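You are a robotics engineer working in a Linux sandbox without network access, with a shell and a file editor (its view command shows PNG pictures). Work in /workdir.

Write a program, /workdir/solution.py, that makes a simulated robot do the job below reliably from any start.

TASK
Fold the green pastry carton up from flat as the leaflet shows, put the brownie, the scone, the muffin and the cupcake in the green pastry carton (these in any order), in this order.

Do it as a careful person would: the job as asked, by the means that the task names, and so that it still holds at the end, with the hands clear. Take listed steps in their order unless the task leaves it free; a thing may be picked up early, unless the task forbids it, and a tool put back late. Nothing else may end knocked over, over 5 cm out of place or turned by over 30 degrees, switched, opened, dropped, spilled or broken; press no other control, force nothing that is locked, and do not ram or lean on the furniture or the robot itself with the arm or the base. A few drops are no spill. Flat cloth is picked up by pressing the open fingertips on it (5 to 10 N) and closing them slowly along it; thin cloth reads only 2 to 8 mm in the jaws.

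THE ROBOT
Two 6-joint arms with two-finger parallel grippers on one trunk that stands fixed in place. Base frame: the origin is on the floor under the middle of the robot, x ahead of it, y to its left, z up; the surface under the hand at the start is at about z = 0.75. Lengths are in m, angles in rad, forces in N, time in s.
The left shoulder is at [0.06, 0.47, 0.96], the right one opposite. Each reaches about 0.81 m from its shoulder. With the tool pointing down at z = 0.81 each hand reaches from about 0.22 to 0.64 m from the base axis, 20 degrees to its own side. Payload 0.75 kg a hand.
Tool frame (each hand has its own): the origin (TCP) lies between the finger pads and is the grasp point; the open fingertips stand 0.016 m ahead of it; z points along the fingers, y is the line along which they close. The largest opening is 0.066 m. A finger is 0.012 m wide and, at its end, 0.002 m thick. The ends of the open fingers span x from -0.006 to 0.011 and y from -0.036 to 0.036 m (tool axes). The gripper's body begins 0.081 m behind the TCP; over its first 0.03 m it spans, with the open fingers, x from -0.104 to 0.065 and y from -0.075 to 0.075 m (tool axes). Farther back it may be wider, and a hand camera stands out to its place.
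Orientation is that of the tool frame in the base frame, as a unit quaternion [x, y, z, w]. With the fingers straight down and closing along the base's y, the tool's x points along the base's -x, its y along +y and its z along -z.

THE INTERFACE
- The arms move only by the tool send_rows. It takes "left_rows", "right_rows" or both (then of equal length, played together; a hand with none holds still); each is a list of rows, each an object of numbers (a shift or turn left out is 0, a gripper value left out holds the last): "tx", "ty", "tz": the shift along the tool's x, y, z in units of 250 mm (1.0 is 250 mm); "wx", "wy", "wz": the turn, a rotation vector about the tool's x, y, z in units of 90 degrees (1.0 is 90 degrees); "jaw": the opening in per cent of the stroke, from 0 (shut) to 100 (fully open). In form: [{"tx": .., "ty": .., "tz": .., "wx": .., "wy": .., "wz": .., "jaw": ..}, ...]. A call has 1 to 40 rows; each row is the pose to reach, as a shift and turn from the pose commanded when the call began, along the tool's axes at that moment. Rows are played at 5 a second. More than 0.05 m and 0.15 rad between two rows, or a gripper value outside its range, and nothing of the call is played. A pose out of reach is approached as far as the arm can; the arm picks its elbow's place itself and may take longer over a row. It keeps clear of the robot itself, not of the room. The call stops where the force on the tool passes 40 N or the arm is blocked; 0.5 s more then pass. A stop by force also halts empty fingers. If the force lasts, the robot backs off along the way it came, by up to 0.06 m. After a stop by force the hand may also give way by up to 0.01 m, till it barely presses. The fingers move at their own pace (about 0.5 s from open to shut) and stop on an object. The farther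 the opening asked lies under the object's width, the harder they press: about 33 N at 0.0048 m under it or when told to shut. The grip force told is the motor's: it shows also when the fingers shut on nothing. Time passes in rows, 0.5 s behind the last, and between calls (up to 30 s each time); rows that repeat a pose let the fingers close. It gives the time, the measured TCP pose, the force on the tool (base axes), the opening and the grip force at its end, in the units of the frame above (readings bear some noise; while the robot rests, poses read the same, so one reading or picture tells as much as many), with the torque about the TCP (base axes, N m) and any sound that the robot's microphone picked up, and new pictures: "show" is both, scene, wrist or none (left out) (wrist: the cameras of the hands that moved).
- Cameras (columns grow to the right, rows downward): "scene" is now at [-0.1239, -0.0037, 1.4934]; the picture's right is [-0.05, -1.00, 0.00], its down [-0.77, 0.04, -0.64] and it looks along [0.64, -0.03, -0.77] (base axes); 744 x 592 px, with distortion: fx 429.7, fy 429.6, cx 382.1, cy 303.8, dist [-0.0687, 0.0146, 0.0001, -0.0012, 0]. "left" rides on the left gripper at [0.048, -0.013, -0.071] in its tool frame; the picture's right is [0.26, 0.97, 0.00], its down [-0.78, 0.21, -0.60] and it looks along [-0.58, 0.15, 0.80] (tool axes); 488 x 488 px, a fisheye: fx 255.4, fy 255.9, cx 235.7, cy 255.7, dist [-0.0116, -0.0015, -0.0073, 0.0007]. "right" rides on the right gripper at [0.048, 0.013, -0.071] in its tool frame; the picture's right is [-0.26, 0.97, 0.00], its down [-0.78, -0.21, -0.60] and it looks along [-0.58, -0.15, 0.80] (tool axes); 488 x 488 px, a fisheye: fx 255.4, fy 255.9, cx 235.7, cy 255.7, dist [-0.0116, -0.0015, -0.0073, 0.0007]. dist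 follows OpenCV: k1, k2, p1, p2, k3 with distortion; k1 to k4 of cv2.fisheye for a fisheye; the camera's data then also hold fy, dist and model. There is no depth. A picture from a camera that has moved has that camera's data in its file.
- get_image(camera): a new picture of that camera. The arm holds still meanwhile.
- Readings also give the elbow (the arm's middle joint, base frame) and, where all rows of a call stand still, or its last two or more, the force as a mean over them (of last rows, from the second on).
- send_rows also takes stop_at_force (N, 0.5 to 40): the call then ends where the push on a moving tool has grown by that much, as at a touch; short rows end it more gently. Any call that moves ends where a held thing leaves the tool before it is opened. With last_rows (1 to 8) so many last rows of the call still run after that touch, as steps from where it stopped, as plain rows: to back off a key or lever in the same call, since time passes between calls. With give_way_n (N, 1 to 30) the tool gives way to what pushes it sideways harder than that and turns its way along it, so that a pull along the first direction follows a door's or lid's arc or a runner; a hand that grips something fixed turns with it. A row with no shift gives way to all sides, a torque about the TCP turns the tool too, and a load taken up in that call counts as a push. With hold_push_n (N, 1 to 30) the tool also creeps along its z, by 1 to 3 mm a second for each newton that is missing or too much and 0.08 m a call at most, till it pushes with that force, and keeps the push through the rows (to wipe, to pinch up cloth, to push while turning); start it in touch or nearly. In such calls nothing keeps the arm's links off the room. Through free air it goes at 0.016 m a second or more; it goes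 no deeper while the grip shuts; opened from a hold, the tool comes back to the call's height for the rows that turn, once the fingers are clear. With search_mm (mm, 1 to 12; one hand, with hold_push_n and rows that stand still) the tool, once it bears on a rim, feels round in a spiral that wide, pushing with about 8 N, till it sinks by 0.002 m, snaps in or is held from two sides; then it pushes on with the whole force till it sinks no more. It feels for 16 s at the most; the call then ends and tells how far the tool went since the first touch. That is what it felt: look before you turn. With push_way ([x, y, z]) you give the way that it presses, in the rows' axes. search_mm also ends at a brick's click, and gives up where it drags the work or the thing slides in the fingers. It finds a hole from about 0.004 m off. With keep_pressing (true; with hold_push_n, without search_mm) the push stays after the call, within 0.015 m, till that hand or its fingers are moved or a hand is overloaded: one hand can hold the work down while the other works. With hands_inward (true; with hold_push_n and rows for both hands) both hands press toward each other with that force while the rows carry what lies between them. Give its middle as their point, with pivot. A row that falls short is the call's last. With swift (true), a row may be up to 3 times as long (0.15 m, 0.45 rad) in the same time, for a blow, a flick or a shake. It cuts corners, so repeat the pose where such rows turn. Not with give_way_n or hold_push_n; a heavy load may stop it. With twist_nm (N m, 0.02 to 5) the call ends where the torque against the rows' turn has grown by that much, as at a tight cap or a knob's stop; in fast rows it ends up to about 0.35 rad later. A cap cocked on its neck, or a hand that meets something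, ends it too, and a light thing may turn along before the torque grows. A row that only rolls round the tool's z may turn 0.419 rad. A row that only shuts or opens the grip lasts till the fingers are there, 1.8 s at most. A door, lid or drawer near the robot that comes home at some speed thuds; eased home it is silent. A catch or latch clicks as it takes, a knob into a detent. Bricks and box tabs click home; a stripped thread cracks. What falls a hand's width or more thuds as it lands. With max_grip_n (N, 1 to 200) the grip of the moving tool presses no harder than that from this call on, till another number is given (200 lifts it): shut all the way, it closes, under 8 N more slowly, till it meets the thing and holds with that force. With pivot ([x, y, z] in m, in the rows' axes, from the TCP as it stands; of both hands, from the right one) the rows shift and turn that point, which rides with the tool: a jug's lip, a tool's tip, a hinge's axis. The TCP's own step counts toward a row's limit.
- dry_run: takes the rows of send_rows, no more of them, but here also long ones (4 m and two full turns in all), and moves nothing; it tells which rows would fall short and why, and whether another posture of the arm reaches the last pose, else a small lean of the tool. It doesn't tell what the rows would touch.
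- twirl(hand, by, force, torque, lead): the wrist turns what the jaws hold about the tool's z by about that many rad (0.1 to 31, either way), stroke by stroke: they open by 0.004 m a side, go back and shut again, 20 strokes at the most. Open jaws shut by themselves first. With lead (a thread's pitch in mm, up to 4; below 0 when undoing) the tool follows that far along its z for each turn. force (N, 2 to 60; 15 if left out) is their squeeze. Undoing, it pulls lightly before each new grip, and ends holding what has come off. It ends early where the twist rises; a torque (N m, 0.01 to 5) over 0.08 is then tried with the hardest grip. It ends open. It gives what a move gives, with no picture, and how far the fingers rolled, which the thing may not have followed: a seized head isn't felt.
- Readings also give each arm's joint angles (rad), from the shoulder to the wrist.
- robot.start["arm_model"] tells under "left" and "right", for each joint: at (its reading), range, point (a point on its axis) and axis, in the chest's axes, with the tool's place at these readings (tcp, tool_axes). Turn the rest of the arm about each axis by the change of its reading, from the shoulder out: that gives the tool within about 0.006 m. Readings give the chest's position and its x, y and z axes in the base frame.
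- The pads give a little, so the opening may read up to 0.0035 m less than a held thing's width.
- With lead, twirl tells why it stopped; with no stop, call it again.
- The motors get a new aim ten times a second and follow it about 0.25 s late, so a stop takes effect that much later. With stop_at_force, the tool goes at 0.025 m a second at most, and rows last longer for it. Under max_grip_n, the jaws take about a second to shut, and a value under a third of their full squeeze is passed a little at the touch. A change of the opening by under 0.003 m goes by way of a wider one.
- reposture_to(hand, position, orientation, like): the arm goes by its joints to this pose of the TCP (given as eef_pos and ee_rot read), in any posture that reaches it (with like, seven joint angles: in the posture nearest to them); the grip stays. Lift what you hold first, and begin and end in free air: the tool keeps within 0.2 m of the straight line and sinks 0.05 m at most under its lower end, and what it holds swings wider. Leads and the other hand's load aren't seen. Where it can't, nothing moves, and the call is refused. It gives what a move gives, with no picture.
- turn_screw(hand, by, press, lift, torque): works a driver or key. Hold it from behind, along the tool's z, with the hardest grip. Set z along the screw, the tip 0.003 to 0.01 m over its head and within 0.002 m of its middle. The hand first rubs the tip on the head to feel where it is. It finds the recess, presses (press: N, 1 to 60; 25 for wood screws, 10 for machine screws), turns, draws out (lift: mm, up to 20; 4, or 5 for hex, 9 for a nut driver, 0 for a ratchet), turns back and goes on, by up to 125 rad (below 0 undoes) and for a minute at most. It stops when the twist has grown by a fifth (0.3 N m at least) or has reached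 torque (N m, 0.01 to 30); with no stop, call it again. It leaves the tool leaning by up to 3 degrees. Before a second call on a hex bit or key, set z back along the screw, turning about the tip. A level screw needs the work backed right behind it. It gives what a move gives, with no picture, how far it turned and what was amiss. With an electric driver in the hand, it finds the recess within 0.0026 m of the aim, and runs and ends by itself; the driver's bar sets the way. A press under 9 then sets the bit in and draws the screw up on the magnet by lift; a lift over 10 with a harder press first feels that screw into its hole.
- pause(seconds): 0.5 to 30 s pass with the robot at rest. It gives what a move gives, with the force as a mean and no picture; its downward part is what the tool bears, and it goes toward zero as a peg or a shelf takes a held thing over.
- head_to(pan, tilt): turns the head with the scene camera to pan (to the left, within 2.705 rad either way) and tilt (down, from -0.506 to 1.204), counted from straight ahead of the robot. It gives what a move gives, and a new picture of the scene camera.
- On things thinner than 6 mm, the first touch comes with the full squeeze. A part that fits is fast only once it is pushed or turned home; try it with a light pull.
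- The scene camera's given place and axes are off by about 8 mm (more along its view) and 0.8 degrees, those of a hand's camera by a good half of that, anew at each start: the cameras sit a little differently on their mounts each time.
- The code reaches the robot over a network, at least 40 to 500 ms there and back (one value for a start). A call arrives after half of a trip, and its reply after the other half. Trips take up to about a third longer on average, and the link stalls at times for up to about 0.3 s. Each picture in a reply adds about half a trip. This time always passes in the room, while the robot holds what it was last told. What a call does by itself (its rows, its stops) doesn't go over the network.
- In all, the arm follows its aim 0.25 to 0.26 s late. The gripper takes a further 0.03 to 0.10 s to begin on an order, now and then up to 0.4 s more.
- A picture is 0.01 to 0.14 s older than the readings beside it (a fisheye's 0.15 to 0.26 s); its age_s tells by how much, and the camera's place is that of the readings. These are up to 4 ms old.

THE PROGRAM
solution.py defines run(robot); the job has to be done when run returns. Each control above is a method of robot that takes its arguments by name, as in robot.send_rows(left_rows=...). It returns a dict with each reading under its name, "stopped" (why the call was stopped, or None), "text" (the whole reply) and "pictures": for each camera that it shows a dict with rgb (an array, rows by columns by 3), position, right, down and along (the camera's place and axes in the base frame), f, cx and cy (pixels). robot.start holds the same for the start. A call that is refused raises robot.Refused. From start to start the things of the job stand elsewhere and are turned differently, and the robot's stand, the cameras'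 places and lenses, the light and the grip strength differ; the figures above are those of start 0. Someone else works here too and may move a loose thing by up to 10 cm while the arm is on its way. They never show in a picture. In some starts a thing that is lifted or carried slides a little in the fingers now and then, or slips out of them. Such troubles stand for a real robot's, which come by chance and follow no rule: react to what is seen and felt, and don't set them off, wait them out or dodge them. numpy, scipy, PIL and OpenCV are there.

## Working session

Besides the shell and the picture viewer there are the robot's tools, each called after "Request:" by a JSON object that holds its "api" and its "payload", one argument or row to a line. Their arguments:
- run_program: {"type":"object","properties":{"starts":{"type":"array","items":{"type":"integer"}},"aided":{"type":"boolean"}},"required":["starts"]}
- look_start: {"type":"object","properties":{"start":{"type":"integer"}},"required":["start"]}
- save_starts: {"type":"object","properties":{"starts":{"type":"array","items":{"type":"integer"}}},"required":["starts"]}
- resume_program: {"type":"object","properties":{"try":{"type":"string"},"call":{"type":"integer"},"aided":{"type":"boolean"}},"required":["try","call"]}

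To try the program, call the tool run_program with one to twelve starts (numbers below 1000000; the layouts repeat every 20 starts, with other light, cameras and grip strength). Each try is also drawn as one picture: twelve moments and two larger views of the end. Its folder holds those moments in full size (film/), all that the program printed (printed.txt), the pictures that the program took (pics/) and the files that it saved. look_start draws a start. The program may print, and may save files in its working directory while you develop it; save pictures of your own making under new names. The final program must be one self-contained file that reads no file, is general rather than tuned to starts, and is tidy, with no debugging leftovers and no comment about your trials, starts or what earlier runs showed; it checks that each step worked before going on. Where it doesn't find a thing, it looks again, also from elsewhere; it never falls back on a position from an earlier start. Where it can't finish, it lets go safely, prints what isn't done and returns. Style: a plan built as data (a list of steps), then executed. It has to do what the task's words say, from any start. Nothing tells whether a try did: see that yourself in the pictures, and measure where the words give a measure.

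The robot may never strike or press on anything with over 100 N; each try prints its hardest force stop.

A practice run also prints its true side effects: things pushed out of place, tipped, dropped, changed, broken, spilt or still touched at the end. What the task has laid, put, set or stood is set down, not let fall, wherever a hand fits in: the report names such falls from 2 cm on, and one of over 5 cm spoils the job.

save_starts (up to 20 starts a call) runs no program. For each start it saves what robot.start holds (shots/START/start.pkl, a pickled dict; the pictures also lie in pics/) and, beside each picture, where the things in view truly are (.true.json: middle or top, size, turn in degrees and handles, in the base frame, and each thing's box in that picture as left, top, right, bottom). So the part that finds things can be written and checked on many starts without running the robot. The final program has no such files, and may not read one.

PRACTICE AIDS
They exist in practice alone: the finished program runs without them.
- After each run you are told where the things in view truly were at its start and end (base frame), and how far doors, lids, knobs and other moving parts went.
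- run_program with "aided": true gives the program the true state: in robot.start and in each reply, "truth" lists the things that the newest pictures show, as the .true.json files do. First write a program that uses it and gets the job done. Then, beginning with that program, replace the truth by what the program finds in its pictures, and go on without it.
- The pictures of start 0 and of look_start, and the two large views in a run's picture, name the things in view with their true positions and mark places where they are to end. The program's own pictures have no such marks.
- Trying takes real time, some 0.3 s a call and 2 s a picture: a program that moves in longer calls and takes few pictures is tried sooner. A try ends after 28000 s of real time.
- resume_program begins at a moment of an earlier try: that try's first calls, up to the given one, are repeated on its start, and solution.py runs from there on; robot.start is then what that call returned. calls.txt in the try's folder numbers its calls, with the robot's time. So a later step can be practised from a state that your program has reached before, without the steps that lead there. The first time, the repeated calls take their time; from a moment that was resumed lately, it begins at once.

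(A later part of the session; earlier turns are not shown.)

```bash
cd /workdir; cp old/solution_final3.py solution.py; cmp solution.py runs/075_start407/solution.py && echo identical; grep -n "open(\|pickle\|truth\|import " solution.py; grep -n "#" solution.py | cut -c1-130 | head -40; sed -n '/roll the left/,$p' runs/076_start412/log.txt | cut -c1-150 | head -40
python3 - <<'E'
from PIL import Image, ImageDraw
import glob
ss=[411,403,400,405,409,410,412,414,416,419,431,407]
im=Image.new('RGB',(4*480,3*300))
for i,s in enumerate(ss):
    f=sorted(glob.glob(f'runs/075_start{s}/film/*.png'))[-1]
    p=Image.open(f).convert('RGB'); w,h=p.size
    p=p.crop((int(w*.22),int(h*.55),int(w*.70),int(h*.55+w*.30))).resize((480,300),Image.LANCZOS)
    ImageDraw.Draw(p).text((4,4),str(s),fill=(255,255,0))
    im.paste(p,(480*(i%4),300*(i//4)))
im.save('ends075.png')
E
```

```text
identical
5:import itertools
6:import math
7:import re
8:from collections import namedtuple
9:from dataclasses import dataclass, replace
11:import cv2
12:import numpy as np
13:from scipy.optimize import least_squares
14:from scipy.spatial.transform import Rotation
16:# ---------------------------------------------------------------- geometry
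137:# -------------------------------------------------------------- kinematics
194:# --------------------------------------------------------------------- arm
214:        self.shift = np.zeros(3)  # from where a thing is taken to be to where this arm finds it
396:# ------------------------------------------------------------ carton model
397:# Carton frame: u toward the back wall, v toward the left end, z up from the table.
404:# A panel's outline runs counter-clockwise, as (along its hinge, away from it).
405:# Each side of it is a fold, a plain edge, or a cut edge that shows the card's tan flutes.
458:# ------------------------------------------------------------ carton vision
644:# ------------------------------------------------- following the carton's shape
650:GLOW = 0.35  # pixels by which blur spreads the green beyond the card
898:# ---------------------------------------------------------------- pastries
1024:# ---------------------------------------------------------------- the table
1126:# ---------------------------------------------------------- folding strokes
1127:# One finger (A) stands on the card and holds it down while the other (B) moves the flap.
1362:    # B's rise and its way inward
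1416:    # (inward from the long wall, outward from the ear's hinge)
1453:    GIVE = 10  # of the arm, before the card moves
1606:# ---------------------------------------------------------------- packing
1611:CORNER_SPARE = 5.5  # a corner catches on a rim that a round side slips past
1758:# ------------------------------------------------------------------ the job
1763:# Turn of the tool, direction and size of its lean, and the camera's distance.
2019:# ------------------------------------------------------------------- steps
== roll the left end over and lock it #308 t889 real 1217
 #308 t889 RollOver slack 55
    at 364,159,-9 W 86/85 L e84/84 o88/89/84 R e84/77 o55/31/38 fit0.74
 #329 t930 Press slack 90
  TEXT #332 ['heard: click, click']
    at 364,159,-9 W 86/85 L e84/84 o88/88/90 R e84/78 o54/31/38 fit0.74
== roll the right end over and lock it #334 t942 real 1307
    at 363,160,-9 W 86/85 L e84/84 o89/88/90 R e84/78 o56/37/33 fit0.99
 #335 t948 RollOver slack 64
    at 368,164,-9 W 86/85 L e84/84 o89/88/90 R e84/84 o88/88/90 fit0.99
 #356 t988 Press slack 81
  TEXT #359 ['heard: click, click']
    at 368,161,-9 W 86/85 L e84/84 o89/88/89 R e83/90 o85/90/84 fit0.92 O-1=89
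end #361 t1005 real 1416
```

View /workdir/ends075.png

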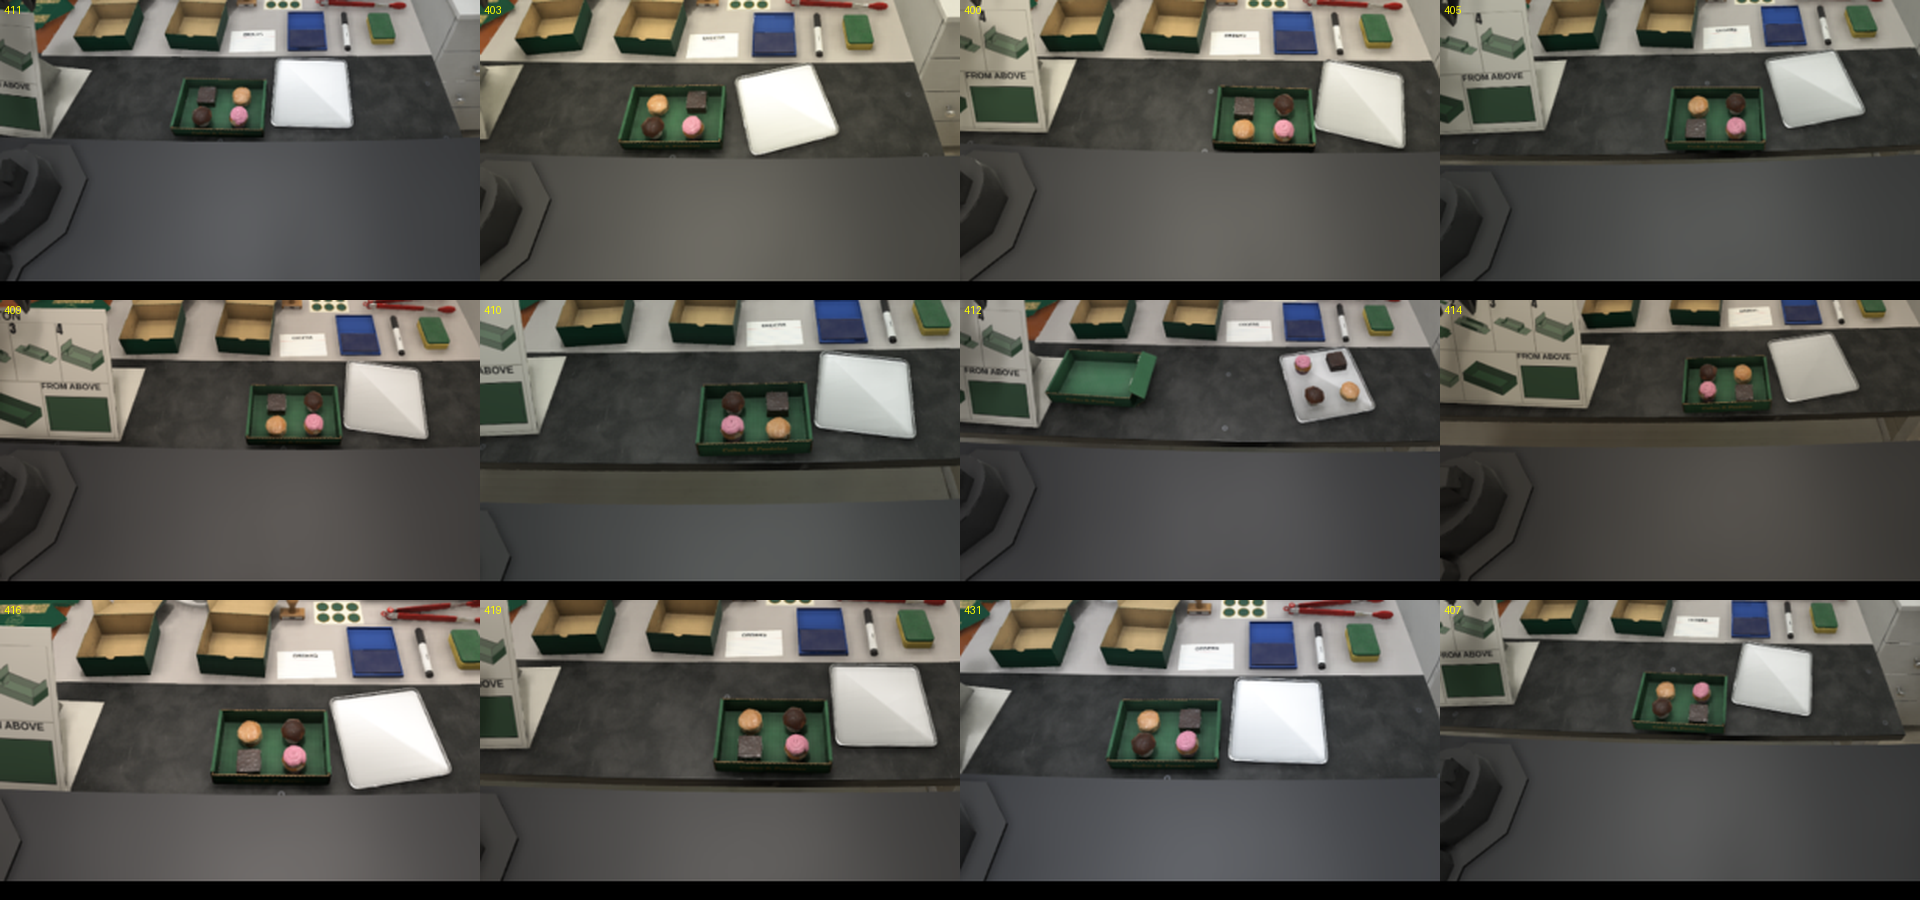

